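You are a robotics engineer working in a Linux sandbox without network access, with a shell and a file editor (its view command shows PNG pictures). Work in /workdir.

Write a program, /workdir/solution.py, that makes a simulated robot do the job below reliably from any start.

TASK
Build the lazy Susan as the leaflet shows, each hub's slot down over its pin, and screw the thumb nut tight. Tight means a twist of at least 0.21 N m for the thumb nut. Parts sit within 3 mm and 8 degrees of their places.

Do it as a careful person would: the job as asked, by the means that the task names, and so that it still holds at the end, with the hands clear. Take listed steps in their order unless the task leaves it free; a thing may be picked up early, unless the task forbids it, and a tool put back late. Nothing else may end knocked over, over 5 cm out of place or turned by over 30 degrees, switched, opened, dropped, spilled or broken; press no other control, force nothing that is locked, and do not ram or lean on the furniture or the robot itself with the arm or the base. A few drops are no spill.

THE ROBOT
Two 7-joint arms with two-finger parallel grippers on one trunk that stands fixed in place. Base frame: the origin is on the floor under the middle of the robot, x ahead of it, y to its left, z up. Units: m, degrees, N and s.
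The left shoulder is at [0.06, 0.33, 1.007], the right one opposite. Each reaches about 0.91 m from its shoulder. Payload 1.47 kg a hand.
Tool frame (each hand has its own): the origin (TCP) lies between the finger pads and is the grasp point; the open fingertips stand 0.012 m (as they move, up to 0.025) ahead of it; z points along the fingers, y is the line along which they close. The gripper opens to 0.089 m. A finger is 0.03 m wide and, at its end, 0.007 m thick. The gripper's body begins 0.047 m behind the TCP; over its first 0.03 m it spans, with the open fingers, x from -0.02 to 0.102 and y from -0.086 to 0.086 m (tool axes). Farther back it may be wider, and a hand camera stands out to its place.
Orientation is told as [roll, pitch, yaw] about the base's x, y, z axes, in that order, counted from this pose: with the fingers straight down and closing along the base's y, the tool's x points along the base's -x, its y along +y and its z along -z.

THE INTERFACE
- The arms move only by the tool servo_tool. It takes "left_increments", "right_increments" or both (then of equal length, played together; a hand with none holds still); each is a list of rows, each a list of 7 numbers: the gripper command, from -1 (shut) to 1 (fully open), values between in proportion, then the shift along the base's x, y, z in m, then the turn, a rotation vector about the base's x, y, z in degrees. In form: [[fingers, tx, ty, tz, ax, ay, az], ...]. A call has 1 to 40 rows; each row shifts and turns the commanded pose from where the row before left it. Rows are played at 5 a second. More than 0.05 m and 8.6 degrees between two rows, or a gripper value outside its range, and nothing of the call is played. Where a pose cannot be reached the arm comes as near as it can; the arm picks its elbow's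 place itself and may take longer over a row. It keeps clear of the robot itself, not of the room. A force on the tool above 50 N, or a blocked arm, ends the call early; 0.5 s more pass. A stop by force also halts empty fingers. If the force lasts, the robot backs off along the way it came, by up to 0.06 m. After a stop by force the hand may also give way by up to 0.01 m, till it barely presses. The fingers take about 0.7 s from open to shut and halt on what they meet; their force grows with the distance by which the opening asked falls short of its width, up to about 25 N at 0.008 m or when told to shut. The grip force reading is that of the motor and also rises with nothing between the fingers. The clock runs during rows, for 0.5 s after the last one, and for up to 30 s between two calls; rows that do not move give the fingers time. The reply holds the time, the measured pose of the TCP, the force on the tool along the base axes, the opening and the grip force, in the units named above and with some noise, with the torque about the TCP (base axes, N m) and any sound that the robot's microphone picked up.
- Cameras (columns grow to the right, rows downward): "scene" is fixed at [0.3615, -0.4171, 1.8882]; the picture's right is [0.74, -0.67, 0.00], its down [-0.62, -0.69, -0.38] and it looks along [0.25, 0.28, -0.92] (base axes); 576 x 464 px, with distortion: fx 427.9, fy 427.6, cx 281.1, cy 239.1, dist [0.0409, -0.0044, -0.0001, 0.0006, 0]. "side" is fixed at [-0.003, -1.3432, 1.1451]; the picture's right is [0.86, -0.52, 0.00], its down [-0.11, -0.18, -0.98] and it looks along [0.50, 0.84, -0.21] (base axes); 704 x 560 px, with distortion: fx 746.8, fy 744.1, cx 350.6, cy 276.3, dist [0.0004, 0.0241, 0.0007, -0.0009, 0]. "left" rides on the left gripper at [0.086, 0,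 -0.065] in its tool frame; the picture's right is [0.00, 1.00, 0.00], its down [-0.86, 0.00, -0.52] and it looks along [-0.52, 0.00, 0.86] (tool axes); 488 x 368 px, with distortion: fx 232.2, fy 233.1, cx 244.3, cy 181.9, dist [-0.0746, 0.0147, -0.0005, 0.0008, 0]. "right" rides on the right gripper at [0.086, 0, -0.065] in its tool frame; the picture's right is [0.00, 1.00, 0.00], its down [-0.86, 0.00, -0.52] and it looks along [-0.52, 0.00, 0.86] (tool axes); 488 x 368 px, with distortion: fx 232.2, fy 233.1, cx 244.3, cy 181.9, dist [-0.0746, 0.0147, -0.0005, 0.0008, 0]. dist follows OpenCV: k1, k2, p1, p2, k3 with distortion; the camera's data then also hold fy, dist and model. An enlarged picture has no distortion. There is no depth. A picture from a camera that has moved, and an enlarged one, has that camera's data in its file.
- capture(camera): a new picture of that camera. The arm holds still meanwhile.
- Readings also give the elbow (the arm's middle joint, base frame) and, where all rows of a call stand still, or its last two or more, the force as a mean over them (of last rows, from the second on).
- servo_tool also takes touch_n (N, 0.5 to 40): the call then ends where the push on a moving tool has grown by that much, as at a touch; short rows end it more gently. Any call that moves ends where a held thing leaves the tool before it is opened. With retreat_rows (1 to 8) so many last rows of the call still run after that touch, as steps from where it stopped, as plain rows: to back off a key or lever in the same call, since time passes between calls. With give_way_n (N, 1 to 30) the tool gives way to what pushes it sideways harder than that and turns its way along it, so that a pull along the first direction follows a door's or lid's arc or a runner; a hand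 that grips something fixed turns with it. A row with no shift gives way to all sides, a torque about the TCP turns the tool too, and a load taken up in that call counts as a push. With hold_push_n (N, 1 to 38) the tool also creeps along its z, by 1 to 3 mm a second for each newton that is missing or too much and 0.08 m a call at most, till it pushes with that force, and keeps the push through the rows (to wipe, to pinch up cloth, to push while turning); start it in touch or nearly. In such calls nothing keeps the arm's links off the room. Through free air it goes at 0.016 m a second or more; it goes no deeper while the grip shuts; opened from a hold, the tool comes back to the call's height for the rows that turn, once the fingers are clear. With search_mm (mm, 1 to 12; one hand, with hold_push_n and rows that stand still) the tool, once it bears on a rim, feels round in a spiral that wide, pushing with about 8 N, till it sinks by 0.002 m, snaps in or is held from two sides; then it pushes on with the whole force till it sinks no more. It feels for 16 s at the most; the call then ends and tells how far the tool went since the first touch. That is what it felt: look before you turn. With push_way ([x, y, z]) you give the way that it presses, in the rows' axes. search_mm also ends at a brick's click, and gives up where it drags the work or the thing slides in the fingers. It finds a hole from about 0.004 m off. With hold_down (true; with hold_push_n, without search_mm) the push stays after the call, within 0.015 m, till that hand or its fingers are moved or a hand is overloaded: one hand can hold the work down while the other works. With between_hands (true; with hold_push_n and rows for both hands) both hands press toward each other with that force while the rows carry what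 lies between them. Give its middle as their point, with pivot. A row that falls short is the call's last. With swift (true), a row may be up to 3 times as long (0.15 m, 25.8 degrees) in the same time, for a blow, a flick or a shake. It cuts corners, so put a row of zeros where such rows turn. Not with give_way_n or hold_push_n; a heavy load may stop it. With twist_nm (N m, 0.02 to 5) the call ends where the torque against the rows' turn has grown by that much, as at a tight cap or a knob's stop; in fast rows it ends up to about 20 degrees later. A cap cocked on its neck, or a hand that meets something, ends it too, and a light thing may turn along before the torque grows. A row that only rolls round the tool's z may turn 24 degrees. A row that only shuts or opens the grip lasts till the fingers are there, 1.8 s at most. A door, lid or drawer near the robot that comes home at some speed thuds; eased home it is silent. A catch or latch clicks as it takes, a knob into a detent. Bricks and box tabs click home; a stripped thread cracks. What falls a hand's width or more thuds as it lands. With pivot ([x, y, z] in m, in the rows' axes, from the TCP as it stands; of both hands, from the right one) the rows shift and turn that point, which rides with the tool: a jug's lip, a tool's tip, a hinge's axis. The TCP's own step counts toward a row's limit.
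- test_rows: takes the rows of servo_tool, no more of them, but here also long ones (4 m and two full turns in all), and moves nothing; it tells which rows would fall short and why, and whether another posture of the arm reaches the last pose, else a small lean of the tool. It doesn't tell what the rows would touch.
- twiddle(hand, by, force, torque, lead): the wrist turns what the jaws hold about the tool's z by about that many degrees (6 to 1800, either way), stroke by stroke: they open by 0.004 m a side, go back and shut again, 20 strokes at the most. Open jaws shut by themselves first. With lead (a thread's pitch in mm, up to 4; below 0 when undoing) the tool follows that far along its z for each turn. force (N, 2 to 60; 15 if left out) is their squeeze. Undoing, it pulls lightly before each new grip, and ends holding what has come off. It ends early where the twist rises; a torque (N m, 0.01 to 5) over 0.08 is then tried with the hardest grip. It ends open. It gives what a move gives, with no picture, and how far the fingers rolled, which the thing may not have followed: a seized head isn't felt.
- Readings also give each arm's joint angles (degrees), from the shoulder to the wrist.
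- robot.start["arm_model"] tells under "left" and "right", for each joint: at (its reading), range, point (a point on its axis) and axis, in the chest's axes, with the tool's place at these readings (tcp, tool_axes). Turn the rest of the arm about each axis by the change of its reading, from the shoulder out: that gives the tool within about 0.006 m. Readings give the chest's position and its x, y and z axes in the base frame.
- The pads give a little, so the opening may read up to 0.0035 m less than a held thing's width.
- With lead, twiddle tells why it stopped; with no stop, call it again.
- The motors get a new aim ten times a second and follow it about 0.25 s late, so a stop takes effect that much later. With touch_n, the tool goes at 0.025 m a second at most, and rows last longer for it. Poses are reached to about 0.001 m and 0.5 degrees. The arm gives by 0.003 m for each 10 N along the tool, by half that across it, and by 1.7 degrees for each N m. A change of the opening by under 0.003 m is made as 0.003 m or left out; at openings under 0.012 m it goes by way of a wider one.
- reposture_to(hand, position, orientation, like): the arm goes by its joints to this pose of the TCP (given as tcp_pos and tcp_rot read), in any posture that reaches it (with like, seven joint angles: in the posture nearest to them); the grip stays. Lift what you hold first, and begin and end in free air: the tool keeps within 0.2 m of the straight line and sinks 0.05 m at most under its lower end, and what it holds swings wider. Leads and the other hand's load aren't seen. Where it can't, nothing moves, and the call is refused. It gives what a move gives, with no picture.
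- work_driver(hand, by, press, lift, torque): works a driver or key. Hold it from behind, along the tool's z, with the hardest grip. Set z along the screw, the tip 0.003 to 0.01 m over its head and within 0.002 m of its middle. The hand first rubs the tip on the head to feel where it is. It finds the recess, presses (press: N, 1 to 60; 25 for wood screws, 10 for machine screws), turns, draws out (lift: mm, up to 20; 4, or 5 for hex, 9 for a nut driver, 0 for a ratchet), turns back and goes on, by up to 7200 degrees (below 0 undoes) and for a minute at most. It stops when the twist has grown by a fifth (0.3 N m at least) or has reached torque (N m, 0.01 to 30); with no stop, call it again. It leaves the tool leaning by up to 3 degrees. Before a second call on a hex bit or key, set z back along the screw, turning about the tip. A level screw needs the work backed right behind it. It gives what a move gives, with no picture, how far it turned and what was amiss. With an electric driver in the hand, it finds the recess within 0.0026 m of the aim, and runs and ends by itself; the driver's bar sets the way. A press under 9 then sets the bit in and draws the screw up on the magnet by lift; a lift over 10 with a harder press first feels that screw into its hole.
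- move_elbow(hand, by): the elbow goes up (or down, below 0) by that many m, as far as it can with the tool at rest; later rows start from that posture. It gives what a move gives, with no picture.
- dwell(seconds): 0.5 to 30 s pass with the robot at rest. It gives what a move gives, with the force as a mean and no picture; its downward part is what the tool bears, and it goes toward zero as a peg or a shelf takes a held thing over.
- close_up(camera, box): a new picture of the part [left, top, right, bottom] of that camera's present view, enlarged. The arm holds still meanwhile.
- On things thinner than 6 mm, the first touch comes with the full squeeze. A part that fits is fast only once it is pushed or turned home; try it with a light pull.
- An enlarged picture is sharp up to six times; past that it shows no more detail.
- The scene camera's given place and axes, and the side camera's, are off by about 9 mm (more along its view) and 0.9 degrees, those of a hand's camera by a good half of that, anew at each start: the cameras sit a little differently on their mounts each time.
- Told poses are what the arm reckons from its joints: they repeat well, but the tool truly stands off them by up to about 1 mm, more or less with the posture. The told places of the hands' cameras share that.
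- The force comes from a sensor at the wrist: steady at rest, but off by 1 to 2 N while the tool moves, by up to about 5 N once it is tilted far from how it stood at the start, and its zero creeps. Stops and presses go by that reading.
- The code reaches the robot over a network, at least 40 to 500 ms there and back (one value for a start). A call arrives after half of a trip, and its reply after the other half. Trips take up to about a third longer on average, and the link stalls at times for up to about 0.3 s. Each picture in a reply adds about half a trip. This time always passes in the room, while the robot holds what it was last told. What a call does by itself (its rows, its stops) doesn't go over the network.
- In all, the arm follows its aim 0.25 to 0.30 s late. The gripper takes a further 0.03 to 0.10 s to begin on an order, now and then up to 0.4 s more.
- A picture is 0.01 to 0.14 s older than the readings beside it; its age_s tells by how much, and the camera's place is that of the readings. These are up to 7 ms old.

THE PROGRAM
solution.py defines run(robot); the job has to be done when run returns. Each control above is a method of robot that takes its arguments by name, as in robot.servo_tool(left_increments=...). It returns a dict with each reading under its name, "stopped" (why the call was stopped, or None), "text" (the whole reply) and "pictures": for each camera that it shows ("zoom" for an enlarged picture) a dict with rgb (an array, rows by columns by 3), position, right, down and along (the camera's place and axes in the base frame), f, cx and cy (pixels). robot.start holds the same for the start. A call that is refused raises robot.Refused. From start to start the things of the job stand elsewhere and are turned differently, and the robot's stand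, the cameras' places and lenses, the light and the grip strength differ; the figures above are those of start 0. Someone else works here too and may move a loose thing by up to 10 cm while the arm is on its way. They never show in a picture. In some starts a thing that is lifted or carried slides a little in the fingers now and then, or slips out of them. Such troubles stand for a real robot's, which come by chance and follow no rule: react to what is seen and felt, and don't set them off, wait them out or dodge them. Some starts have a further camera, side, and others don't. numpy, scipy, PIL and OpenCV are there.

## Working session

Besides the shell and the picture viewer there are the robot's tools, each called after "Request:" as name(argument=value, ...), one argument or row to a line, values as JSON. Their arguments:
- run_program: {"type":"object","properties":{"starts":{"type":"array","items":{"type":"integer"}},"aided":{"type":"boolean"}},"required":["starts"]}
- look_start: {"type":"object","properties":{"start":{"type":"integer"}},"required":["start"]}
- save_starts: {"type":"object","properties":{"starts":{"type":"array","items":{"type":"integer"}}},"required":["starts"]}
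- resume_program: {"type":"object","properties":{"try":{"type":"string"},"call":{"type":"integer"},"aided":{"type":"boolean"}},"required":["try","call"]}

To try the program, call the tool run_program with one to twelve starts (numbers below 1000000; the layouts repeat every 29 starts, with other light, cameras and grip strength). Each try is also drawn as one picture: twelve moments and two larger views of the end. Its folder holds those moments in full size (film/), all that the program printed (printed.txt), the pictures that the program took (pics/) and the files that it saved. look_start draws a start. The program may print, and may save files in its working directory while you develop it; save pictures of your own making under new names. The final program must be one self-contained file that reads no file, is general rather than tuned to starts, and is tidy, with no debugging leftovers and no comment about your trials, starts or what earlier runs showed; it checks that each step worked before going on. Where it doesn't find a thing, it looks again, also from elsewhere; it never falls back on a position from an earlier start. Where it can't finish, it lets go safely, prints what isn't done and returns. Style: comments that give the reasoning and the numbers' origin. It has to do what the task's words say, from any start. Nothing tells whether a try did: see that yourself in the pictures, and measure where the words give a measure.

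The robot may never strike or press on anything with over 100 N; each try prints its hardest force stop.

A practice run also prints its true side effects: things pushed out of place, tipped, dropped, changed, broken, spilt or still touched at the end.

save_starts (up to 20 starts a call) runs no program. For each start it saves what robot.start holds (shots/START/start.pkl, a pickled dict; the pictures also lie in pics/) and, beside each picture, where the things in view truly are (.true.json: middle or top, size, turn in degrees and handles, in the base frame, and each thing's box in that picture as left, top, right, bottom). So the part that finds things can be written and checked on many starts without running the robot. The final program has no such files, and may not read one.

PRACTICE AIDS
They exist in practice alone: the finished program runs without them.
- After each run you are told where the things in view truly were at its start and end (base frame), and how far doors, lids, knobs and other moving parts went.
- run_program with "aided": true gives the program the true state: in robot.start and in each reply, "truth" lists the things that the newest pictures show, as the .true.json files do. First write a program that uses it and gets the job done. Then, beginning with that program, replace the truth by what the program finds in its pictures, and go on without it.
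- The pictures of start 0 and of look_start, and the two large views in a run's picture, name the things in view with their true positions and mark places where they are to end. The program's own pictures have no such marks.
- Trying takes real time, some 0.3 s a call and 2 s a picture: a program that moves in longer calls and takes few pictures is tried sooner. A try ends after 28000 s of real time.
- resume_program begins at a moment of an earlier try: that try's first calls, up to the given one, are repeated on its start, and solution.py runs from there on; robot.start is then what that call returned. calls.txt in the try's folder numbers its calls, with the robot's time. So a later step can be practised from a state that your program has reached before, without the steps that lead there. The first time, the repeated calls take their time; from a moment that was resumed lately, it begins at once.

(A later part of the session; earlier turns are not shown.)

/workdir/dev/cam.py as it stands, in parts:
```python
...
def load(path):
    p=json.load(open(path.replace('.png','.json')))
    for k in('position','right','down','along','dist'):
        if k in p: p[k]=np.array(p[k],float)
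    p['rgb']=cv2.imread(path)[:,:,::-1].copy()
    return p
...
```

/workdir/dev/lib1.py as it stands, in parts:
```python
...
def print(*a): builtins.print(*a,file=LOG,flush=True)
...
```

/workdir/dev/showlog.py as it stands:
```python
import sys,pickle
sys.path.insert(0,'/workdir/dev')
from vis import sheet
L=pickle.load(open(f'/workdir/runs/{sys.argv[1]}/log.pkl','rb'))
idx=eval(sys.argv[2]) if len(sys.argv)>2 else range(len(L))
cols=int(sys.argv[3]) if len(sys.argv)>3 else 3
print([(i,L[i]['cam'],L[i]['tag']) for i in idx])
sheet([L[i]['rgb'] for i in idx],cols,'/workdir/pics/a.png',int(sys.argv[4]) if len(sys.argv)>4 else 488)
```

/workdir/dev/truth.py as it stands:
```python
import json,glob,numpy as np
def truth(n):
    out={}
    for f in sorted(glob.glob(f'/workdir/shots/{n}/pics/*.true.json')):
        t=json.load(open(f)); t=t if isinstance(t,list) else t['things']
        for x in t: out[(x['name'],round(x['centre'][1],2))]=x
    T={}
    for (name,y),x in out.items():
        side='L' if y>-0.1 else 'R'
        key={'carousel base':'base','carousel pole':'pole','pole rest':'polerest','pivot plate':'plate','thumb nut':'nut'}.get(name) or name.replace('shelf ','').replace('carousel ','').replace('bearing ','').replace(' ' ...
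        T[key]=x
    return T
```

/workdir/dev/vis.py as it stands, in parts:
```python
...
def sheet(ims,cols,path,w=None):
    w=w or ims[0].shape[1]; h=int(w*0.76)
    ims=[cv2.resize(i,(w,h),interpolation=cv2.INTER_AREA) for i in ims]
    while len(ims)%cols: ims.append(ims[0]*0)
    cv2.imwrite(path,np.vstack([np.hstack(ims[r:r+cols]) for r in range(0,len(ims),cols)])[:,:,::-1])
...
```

```bash
cd /workdir; cat runs/030_start0/log.txt; python3 dev/showlog.py 030_start5 "range(len(L))" 5 380
```

```text
repo l [0.4996 0.3605 0.8898] 0.7 [-1.8, -0.1, -1.3] 0.01 0.0889 [ -4   9 168 -57] 
repo r [ 0.4991 -0.4805  0.89  ] 1.0 [-0.3, 0.2, 0.5] -0.01 0.0889 [-18  12 163 -56] 
survey l [0.4998 0.3601 0.8899] 0.2 [-1.9, 0.0, -1.2] -0.01 0.0889 [ -4   9 168 -57] 
survey r [ 0.4991 -0.4805  0.89  ] 1.0 [-0.3, 0.2, 0.5] -0.01 0.0889 [-18  12 163 -56] 
survey l [0.5092 0.1196 0.8899] 0.9 [-2.0, 0.5, -0.7] 0.03 0.0889 [ 23  16 156 -54] 
survey r [ 0.4996 -0.249   0.8898] 1.1 [-0.4, 0.3, 0.7] -0.02 0.0889 [ 10  11 167 -58] 
cal r [ 0.6978 -0.1248  0.8224] 0.6 [-0.2, -0.1, 1.0] 0.01 0.0499 [ 10  44 119 -42] 
cal r [ 0.7104 -0.1362  0.9024] 0.6 [0.0, -0.1, 0.5] 0.02 0.0889 [ 43  38 108 -31] 
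cal r [ 0.6614 -0.1346  0.8422] 0.3 [0.0, 0.6, 1.0] -0.03 0.0195 [-14  42 121 -38] 
pole r [ 0.4848 -0.1252  0.8798] 0.3 [-0.2, 0.0, 0.8] -0.01 0.0885 [ 20  17 160 -58] 
pin r [ 0.604  -0.2761  0.83  ] 0.7 [-0.4, 0.7, 1.0] -0.09 0.0503 [  2  32 145 -57] 
pinz r [ 0.604  -0.2761  0.83  ] 0.7 [-0.4, 0.7, 1.0] -0.09 0.0503 [  2  32 145 -57] 
hub r [ 0.5064 -0.3259  0.83  ] 1.1 [-0.3, -0.1, 0.5] 0.03 0.0885 [ -7  29 163 -71] 
hubz r [ 0.5064 -0.3259  0.83  ] 1.1 [-0.3, -0.1, 0.5] 0.03 0.0885 [ -7  29 163 -71] 
shelf r [ 0.7091 -0.46    0.8504] 1.5 [-0.2, 0.0, 0.8] 0.01 0.0885 [-16  39 121 -40] 
last r [ 0.5174 -0.5624  0.8309] 1.1 [0.0, 0.0, 0.5] 0.0 0.0885 [-25  31 150 -62] 
cal l [ 0.7033 -0.0665  0.8221] 0.5 [-1.7, 0.2, -0.7] 0.09 0.0499 [ 28  54  96 -31] 
cal l [ 0.7675 -0.0369  0.9024] 0.7 [-1.3, 0.7, -0.4] 0.1 0.0889 [-15  69  81   4] 
cal l [ 0.656  -0.106   0.8426] 1.8 [-1.9, -0.3, -0.7] 0.13 0.0195 [ 56  52  96 -28] 
pin l [0.5843 0.064  0.8304] 0.9 [-1.9, 0.2, -1.0] -0.02 0.0495 [ 60  41 124 -44] 
pinz l [0.5843 0.064  0.8304] 0.9 [-1.9, 0.2, -1.0] -0.02 0.0495 [ 60  41 124 -44] 
hub l [0.4881 0.1485 0.8301] 0.6 [-2.1, -0.1, -1.0] 0.12 0.0889 [ 39  30 160 -68] 
hubz l [0.4881 0.1485 0.8301] 0.6 [-2.1, -0.1, -1.0] 0.12 0.0889 [ 39  30 160 -68] 
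shelf l [0.6704 0.2325 0.8499] 0.2 [-2.0, 0.2, -1.3] 0.02 0.0889 [ 27  35 132 -45] 
last l [0.4763 0.3528 0.8306] 0.7 [-2.0, 0.1, -1.2] -0.01 0.0889 [ 18  32 167 -78] 
[(0, 'left', 'survey'), (1, 'right', 'survey'), (2, 'left', 'survey'), (3, 'right', 'survey'), (4, 'right', 'cal'), (5, 'right', 'cal'), (6, 'right', 'cal'), (7, 'right', 'pole'), (8, 'right', 'pin'), (9, 'right', 'pinz'), (10, 'right', 'hub'), (11, 'right', 'hubz'), (12, 'right', 'shelf'), (13, 'right', 'last'), (14, 'left', 'cal'), (15, 'left', 'cal'), (16, 'left', 'cal'), (17, 'left', 'pin'), (18, 'left', 'pinz'), (19, 'left', 'hub'), (20, 'left', 'hubz'), (21, 'left', 'shelf'), (22, 'left', 'last')]
```

View /workdir/pics/a.png

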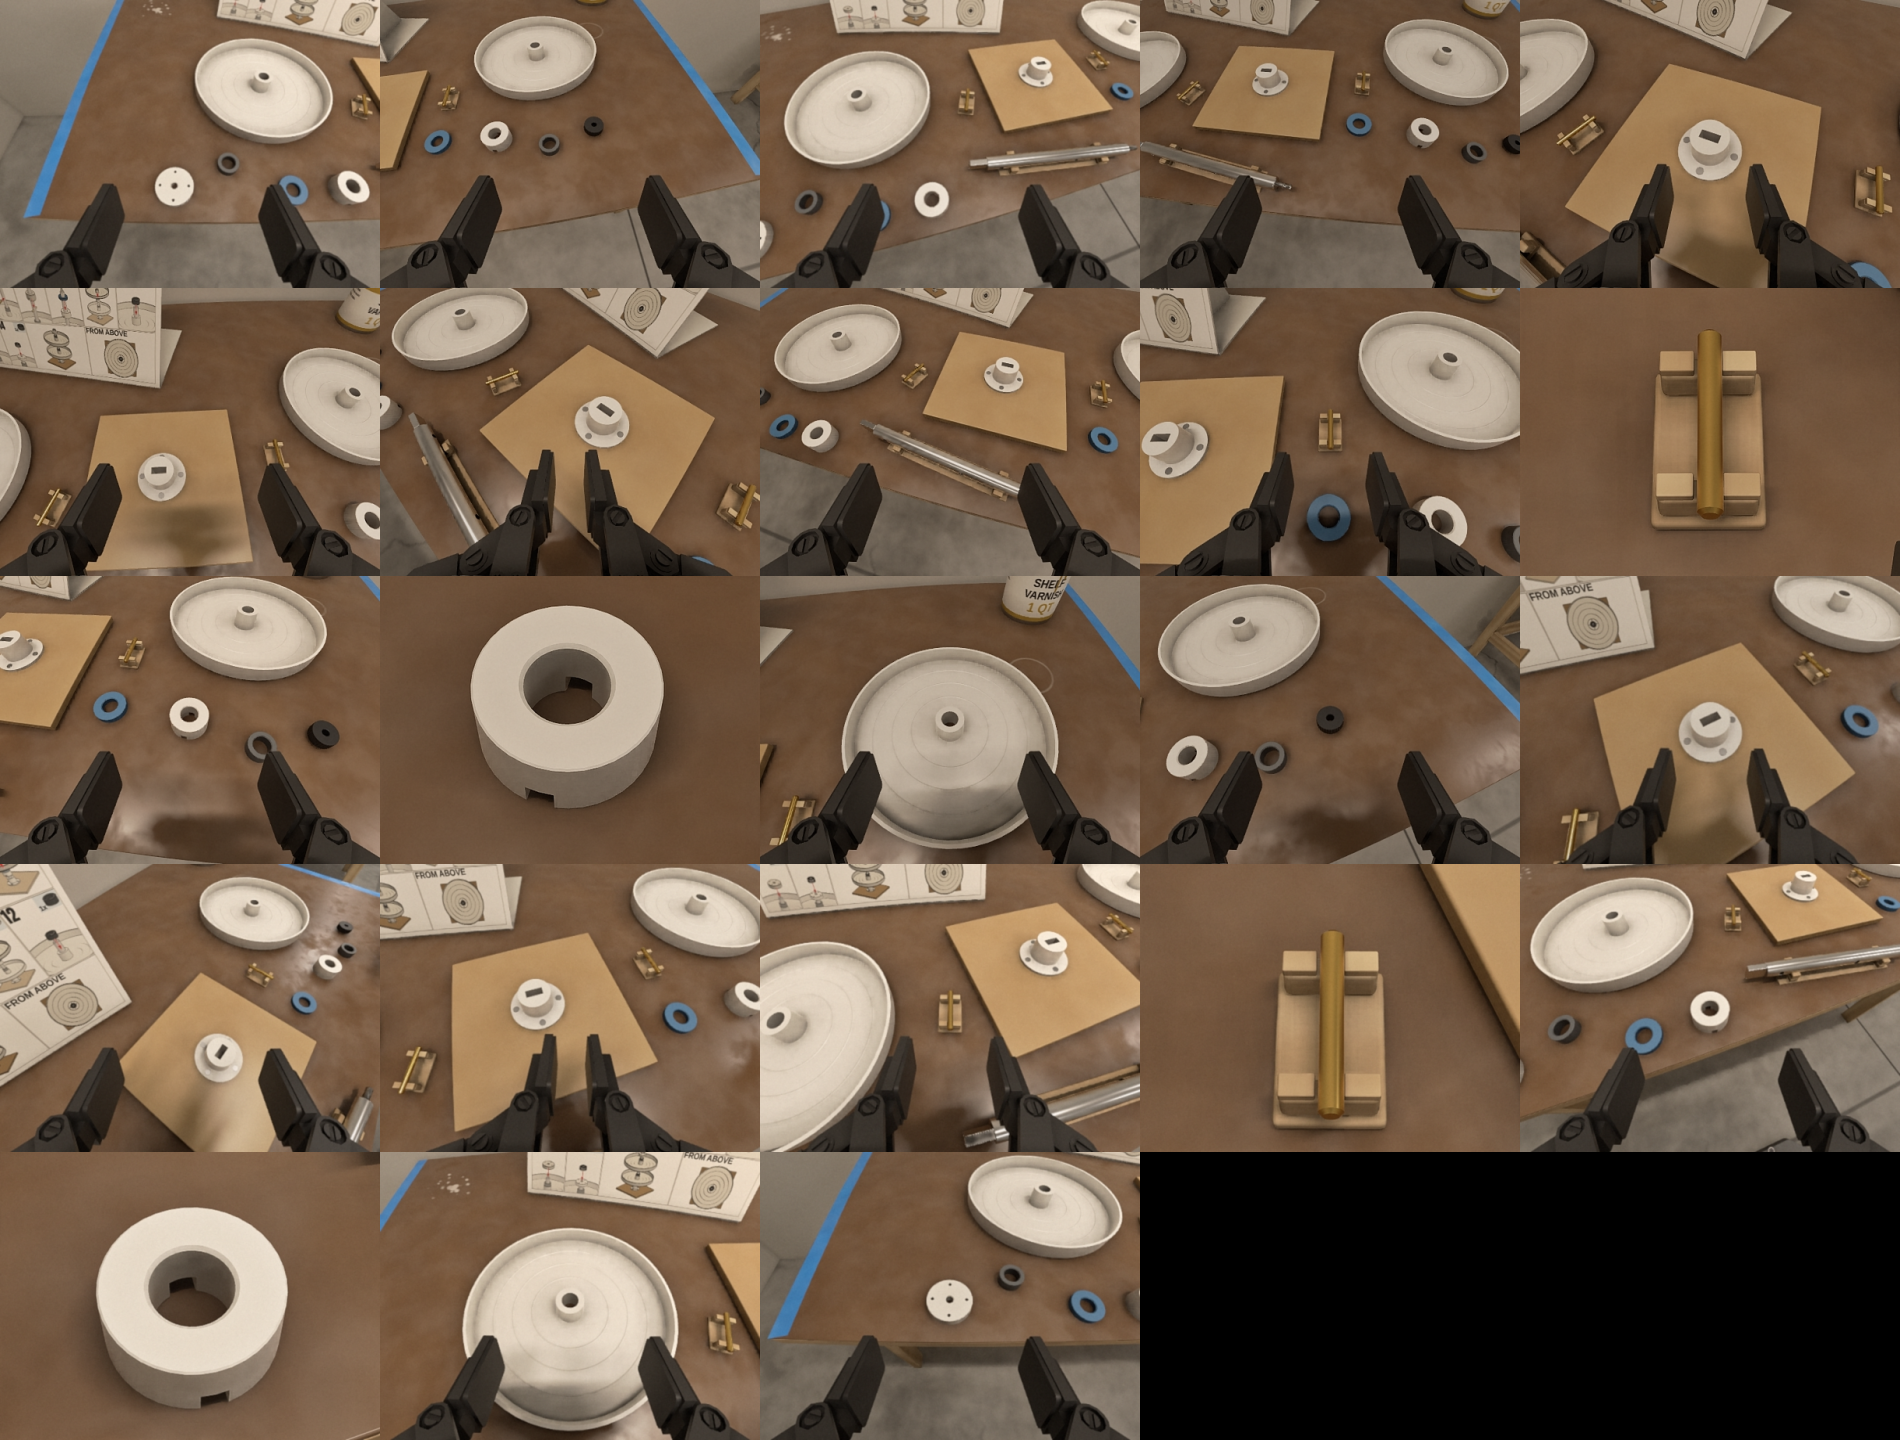

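```bash
cd /workdir; python3 - <<'E'
import sys,pickle; sys.path.insert(0,'dev')
from vis import *
ims=[]
for s in (0,3,12,21,16,26,9):
    L=pickle.load(open(f'runs/030_start{s}/log.pkl','rb')); ims+=[L[2]['rgb'],L[1]['rgb']]
sheet(ims,5,'pics/a.png',380)
print({k:(v if k not in('rgb','state','T') else '') for k,v in L[0].items()})
print(list(L[0]['T'].items())[0])
E
```

```text
{'position': array([0.4871, 0.3596, 0.997 ]), 'right': array([ 0.0026, -1.    , -0.0048]), 'down': array([-0.8749,  0.0001, -0.4843]), 'along': array([ 0.4843,  0.0056, -0.8749]), 'f': 232.2, 'cx': 244.3, 'cy': 181.9, 'fy': 233.1, 'dist': array([-0.0746,  0.0147, -0.0005,  0.0008,  0.    ]), 'model': 'radial', 'age_s': 0.106, 'rgb': '', 'cam': 'left', 'tag': 'survey', 'state': '', 'T': ''}
(('carousel base', False), {'name': 'carousel base', 'centre': [0.749, -0.108, 0.761], 'size': [0.22, 0.22, 0.042], 'yaw': -89.0, 'tilt': 0, 'foot_top_z': [0.74, 0.782]})
```

View /workdir/pics/a.png

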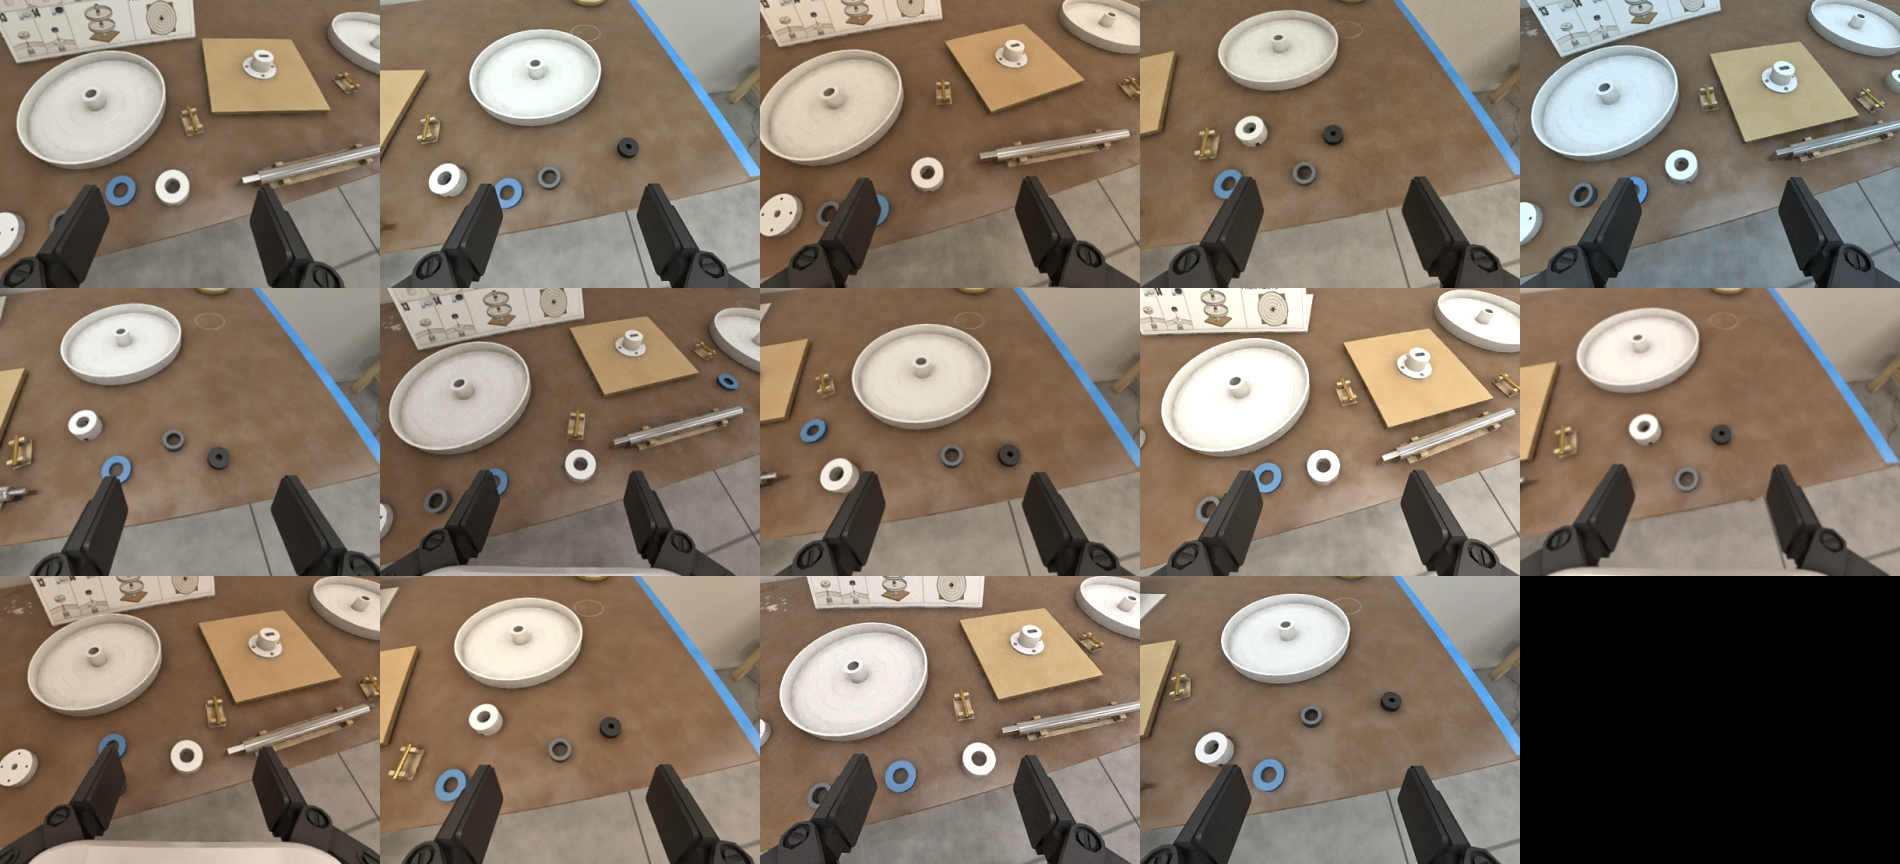

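```bash
cd /workdir; python3 - <<'E'
import sys,pickle; sys.path.insert(0,'dev')
from vis import *
R0=np.diag([-1.,1,-1])
for s in range(0,32,2):
    st=pickle.load(open(f'shots/{s}/start.pkl','rb'))
    for h in('left',):
        p=st['pictures'][h]; R=Rot.from_euler('xyz',st[h+'_tcp_rot'],degrees=True).as_matrix()@R0
        print(s,h,R.T@(p['position']-np.array(st[h+'_tcp_pos'])),R.T@p['along'],R.T@p['right'],p['f'],p['cx'],p['cy'],p['dist'],p['rgb'].shape,list(st['pictures']), st['chest position'])
E
```

```text
0 left [ 0.0862 -0.     -0.0651] [-0.5163 -0.0002  0.8564] [-0.0023  1.     -0.0012] 232.2 244.3 181.9 [-0.0746  0.0147 -0.0005  0.0008  0.    ] (368, 488, 3) ['scene', 'right', 'left', 'side'] [-0.0, 0.0002, 1.007]
2 left [ 0.0863 -0.0002 -0.0648] [-0.5162  0.0003  0.8565] [-0.0014  1.     -0.001 ] 232.2 244.3 181.9 [-0.0746  0.0147 -0.0005  0.0008  0.    ] (368, 488, 3) ['scene', 'right', 'left', 'side'] [0.0001, 0.0, 1.007]
4 left [ 0.086   0.0002 -0.0648] [-0.5164  0.0004  0.8564] [-0.0001  1.     -0.0005] 232.2 244.3 181.9 [-0.0746  0.0147 -0.0005  0.0008  0.    ] (368, 488, 3) ['scene', 'right', 'left', 'side'] [-0.0001, -0.0, 1.0069]
6 left [ 0.0866  0.     -0.065 ] [-0.5166 -0.0019  0.8562] [-0.0007  1.      0.0018] 232.2 244.3 181.9 [-0.0746  0.0147 -0.0005  0.0008  0.    ] (368, 488, 3) ['scene', 'right', 'left', 'side'] [0.0002, 0.0, 1.0072]
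8 left [ 0.0865 -0.0001 -0.0649] [-0.5179  0.0008  0.8554] [0.0015 1.     0.    ] 232.2 244.3 181.9 [-0.0746  0.0147 -0.0005  0.0008  0.    ] (368, 488, 3) ['scene', 'right', 'left', 'side'] [-0.0, -0.0001, 1.0069]
10 left [ 0.0861 -0.0002 -0.0649] [-0.5182  0.0008  0.8553] [ 0.0013  1.     -0.0001] 232.2 244.3 181.9 [-0.0746  0.0147 -0.0005  0.0008  0.    ] (368, 488, 3) ['scene', 'right', 'left', 'side'] [0.0001, 0.0, 1.007]
12 left [ 0.086  -0.0001 -0.0646] [-0.5168  0.      0.8561] [0.0008 1.     0.0004] 232.2 244.3 181.9 [-0.0746  0.0147 -0.0005  0.0008  0.    ] (368, 488, 3) ['scene', 'right', 'left', 'side'] [0.0002, 0.0002, 1.0068]
14 left [ 0.0861  0.0002 -0.0648] [-0.5161 -0.0008  0.8566] [-0.002   1.     -0.0003] 232.2 244.3 181.9 [-0.0746  0.0147 -0.0005  0.0008  0.    ] (368, 488, 3) ['scene', 'right', 'left', 'side'] [-0.0001, -0.0001, 1.0071]
16 left [ 0.0863 -0.0003 -0.0646] [-0.5175 -0.0005  0.8556] [-0.0005  1.      0.0003] 232.2 244.3 181.9 [-0.0746  0.0147 -0.0005  0.0008  0.    ] (368, 488, 3) ['scene', 'right', 'left', 'side'] [-0.0, -0.0002, 1.0068]
18 left [ 0.086   0.0001 -0.0649] [-0.5163 -0.0004  0.8564] [-0.0008  1.     -0.0001] 232.2 244.3 181.9 [-0.0746  0.0147 -0.0005  0.0008  0.    ] (368, 488, 3) ['scene', 'right', 'left', 'side'] [-0.0, 0.0001, 1.0069]
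20 left [ 0.0864 -0.0002 -0.0645] [-0.5181  0.0004  0.8554] [0.0018 1.     0.0006] 232.2 244.3 181.9 [-0.0746  0.0147 -0.0005  0.0008  0.    ] (368, 488, 3) ['scene', 'right', 'left', 'side'] [0.0, -0.0001, 1.007]
22 left [ 0.0861  0.     -0.0647] [-0.5177 -0.0015  0.8555] [-0.0003  1.      0.0015] 232.2 244.3 181.9 [-0.0746  0.0147 -0.0005  0.0008  0.    ] (368, 488, 3) ['scene', 'right', 'left', 'side'] [0.0, -0.0001, 1.0069]
24 left [ 0.0868 -0.0003 -0.0647] [-0.5169 -0.0005  0.856 ] [0.0005 1.     0.0009] 232.2 244.3 181.9 [-0.0746  0.0147 -0.0005  0.0008  0.    ] (368, 488, 3) ['scene', 'right', 'left', 'side'] [0.0002, -0.0, 1.007]
26 left [ 0.086  -0.0001 -0.0647] [-0.5175 -0.0007  0.8557] [0.0001 1.     0.0009] 232.2 244.3 181.9 [-0.0746  0.0147 -0.0005  0.0008  0.    ] (368, 488, 3) ['scene', 'right', 'left', 'side'] [0.0001, 0.0, 1.007]
28 left [ 0.0866 -0.0001 -0.0648] [-0.517   0.0005  0.856 ] [ 0.0001  1.     -0.0006] 232.2 244.3 181.9 [-0.0746  0.0147 -0.0005  0.0008  0.    ] (368, 488, 3) ['scene', 'right', 'left', 'side'] [-0.0002, 0.0001, 1.0073]
30 left [ 0.0866 -0.0005 -0.0649] [-0.5158 -0.0005  0.8568] [0.     1.     0.0007] 232.2 244.3 181.9 [-0.0746  0.0147 -0.0005  0.0008  0.    ] (368, 488, 3) ['scene', 'right', 'left', 'side'] [0.0001, 0.0001, 1.007]
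```

```bash
cd /workdir; python3 - <<'E'
import sys,pickle; sys.path.insert(0,'dev')
from vis import *
L=pickle.load(open('runs/006_start7/log.pkl','rb')); M=pickle.load(open('dev/M7.pkl','rb'))
def tipz(w): return 0.012-0.04204+np.sqrt(0.055**2-(w/2-0.009)**2)
print([(i,p['cam'],p['tag'],p['state'][p['cam']+'_opening'],round(p['f'])) for i,p in enumerate(L)])
L2=pickle.load(open('runs/030_start5/log.pkl','rb'))
ims=[]
for p in [L2[4],L2[5],L2[6]]:
    im=(255*(p['rgb']/255.)**0.55).astype(np.uint8); ims.append(im)
sheet(ims,3,'pics/a.png',640)
from truth import truth
for n in range(29):
    T=truth(n); b=np.array(T['base']['centre'][:2]); print(n,[round(np.linalg.norm(np.array(T[k]['centre'][:2])-b),3) if k in T else None for k in('pinL','pinR')],end='; ')
E
```

```text
[(0, 'right', 'open', 0.0888, 232), (1, 'right', 'fl', 0.0888, 524), (2, 'right', 'fr', 0.0888, 527), (3, 'right', 'mv', 0.0888, 794), (4, 'right', 'mv', 0.0888, 704), (5, 'right', 'mv', 0.0888, 832), (6, 'right', 'mv', 0.0888, 957), (7, 'right', 'mv', 0.0888, 1384), (8, 'right', 'mv', 0.0888, 637), (9, 'right', 'mv', 0.0888, 810), (10, 'right', 'mv', 0.0888, 814), (11, 'right', 'mv', 0.0888, 836), (12, 'right', 'mv', 0.0888, 806), (13, 'right', 'mv', 0.0888, 806), (14, 'right', 'f0.044', 0.0437, 446), (15, 'right', 'f0.02', 0.0196, 446), (16, 'right', 'f0', 0.0, 446), (17, 'left', 'open', 0.0888, 232), (18, 'left', 'fl', 0.0888, 524), (19, 'left', 'fr', 0.0888, 527), (20, 'left', 'mv', 0.0888, 782), (21, 'left', 'mv', 0.0888, 867), (22, 'left', 'mv', 0.0888, 649), (23, 'left', 'mv', 0.0888, 926), (24, 'left', 'mv', 0.0888, 1351), (25, 'left', 'mv', 0.0888, 631), (26, 'left', 'mv', 0.0888, 809), (27, 'left', 'mv', 0.0888, 807), (28, 'left', 'mv', 0.0888, 833), (29, 'left', 'mv', 0.0888, 799), (30, 'left',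 'mv', 0.0888, 796), (31, 'left', 'f0.044', 0.0437, 446), (32, 'left', 'f0.02', 0.0196, 446), (33, 'left', 'f0', 0.0, 446)]
0 [np.float64(0.193), np.float64(0.186)]; 1 [np.float64(0.175), np.float64(0.169)]; 2 [np.float64(0.186), np.float64(0.178)]; 3 [np.float64(0.173), np.float64(0.256)]; 4 [np.float64(0.179), np.float64(0.193)]; 5 [np.float64(0.158), np.float64(0.175)]; 6 [np.float64(0.183), np.float64(0.177)]; 7 [np.float64(0.163), np.float64(0.171)]; 8 [np.float64(0.18), np.float64(0.184)]; 9 [np.float64(0.199), np.float64(0.15)]; 10 [np.float64(0.174), np.float64(0.223)]; 11 [np.float64(0.175), np.float64(0.242)]; 12 [np.float64(0.142), np.float64(0.179)]; 13 [np.float64(0.175), np.float64(0.183)]; 14 [np.float64(0.181), np.float64(0.195)]; 15 [np.float64(0.203), np.float64(0.194)]; 16 [np.float64(0.151), np.float64(0.19)]; 17 [np.float64(0.199), np.float64(0.209)]; 18 [np.float64(0.185), np.float64(0.258)]; 19 [np.float64(0.237), np.float64(0.204)]; 20 [np.float64(0.205), np.float64(0.189)]; 21 [np.float64(0.238), np.float64(0.18)]; 22 [np.float64(0.204), np.float64(0.235)]; 23 [np.float64(0.176), np.float64(0.167)]; 24 [np.float64(0.197), np.float64(0.23)]; 25 [np.float64(0.167), np.float64(0.177)]; 26 [np.float64(0.189), np.float64(0.214)]; 27 [np.float64(0.181), np.float64(0.207)]; 28 [np.float64(0.258), np.float64(0.235)]; 
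```

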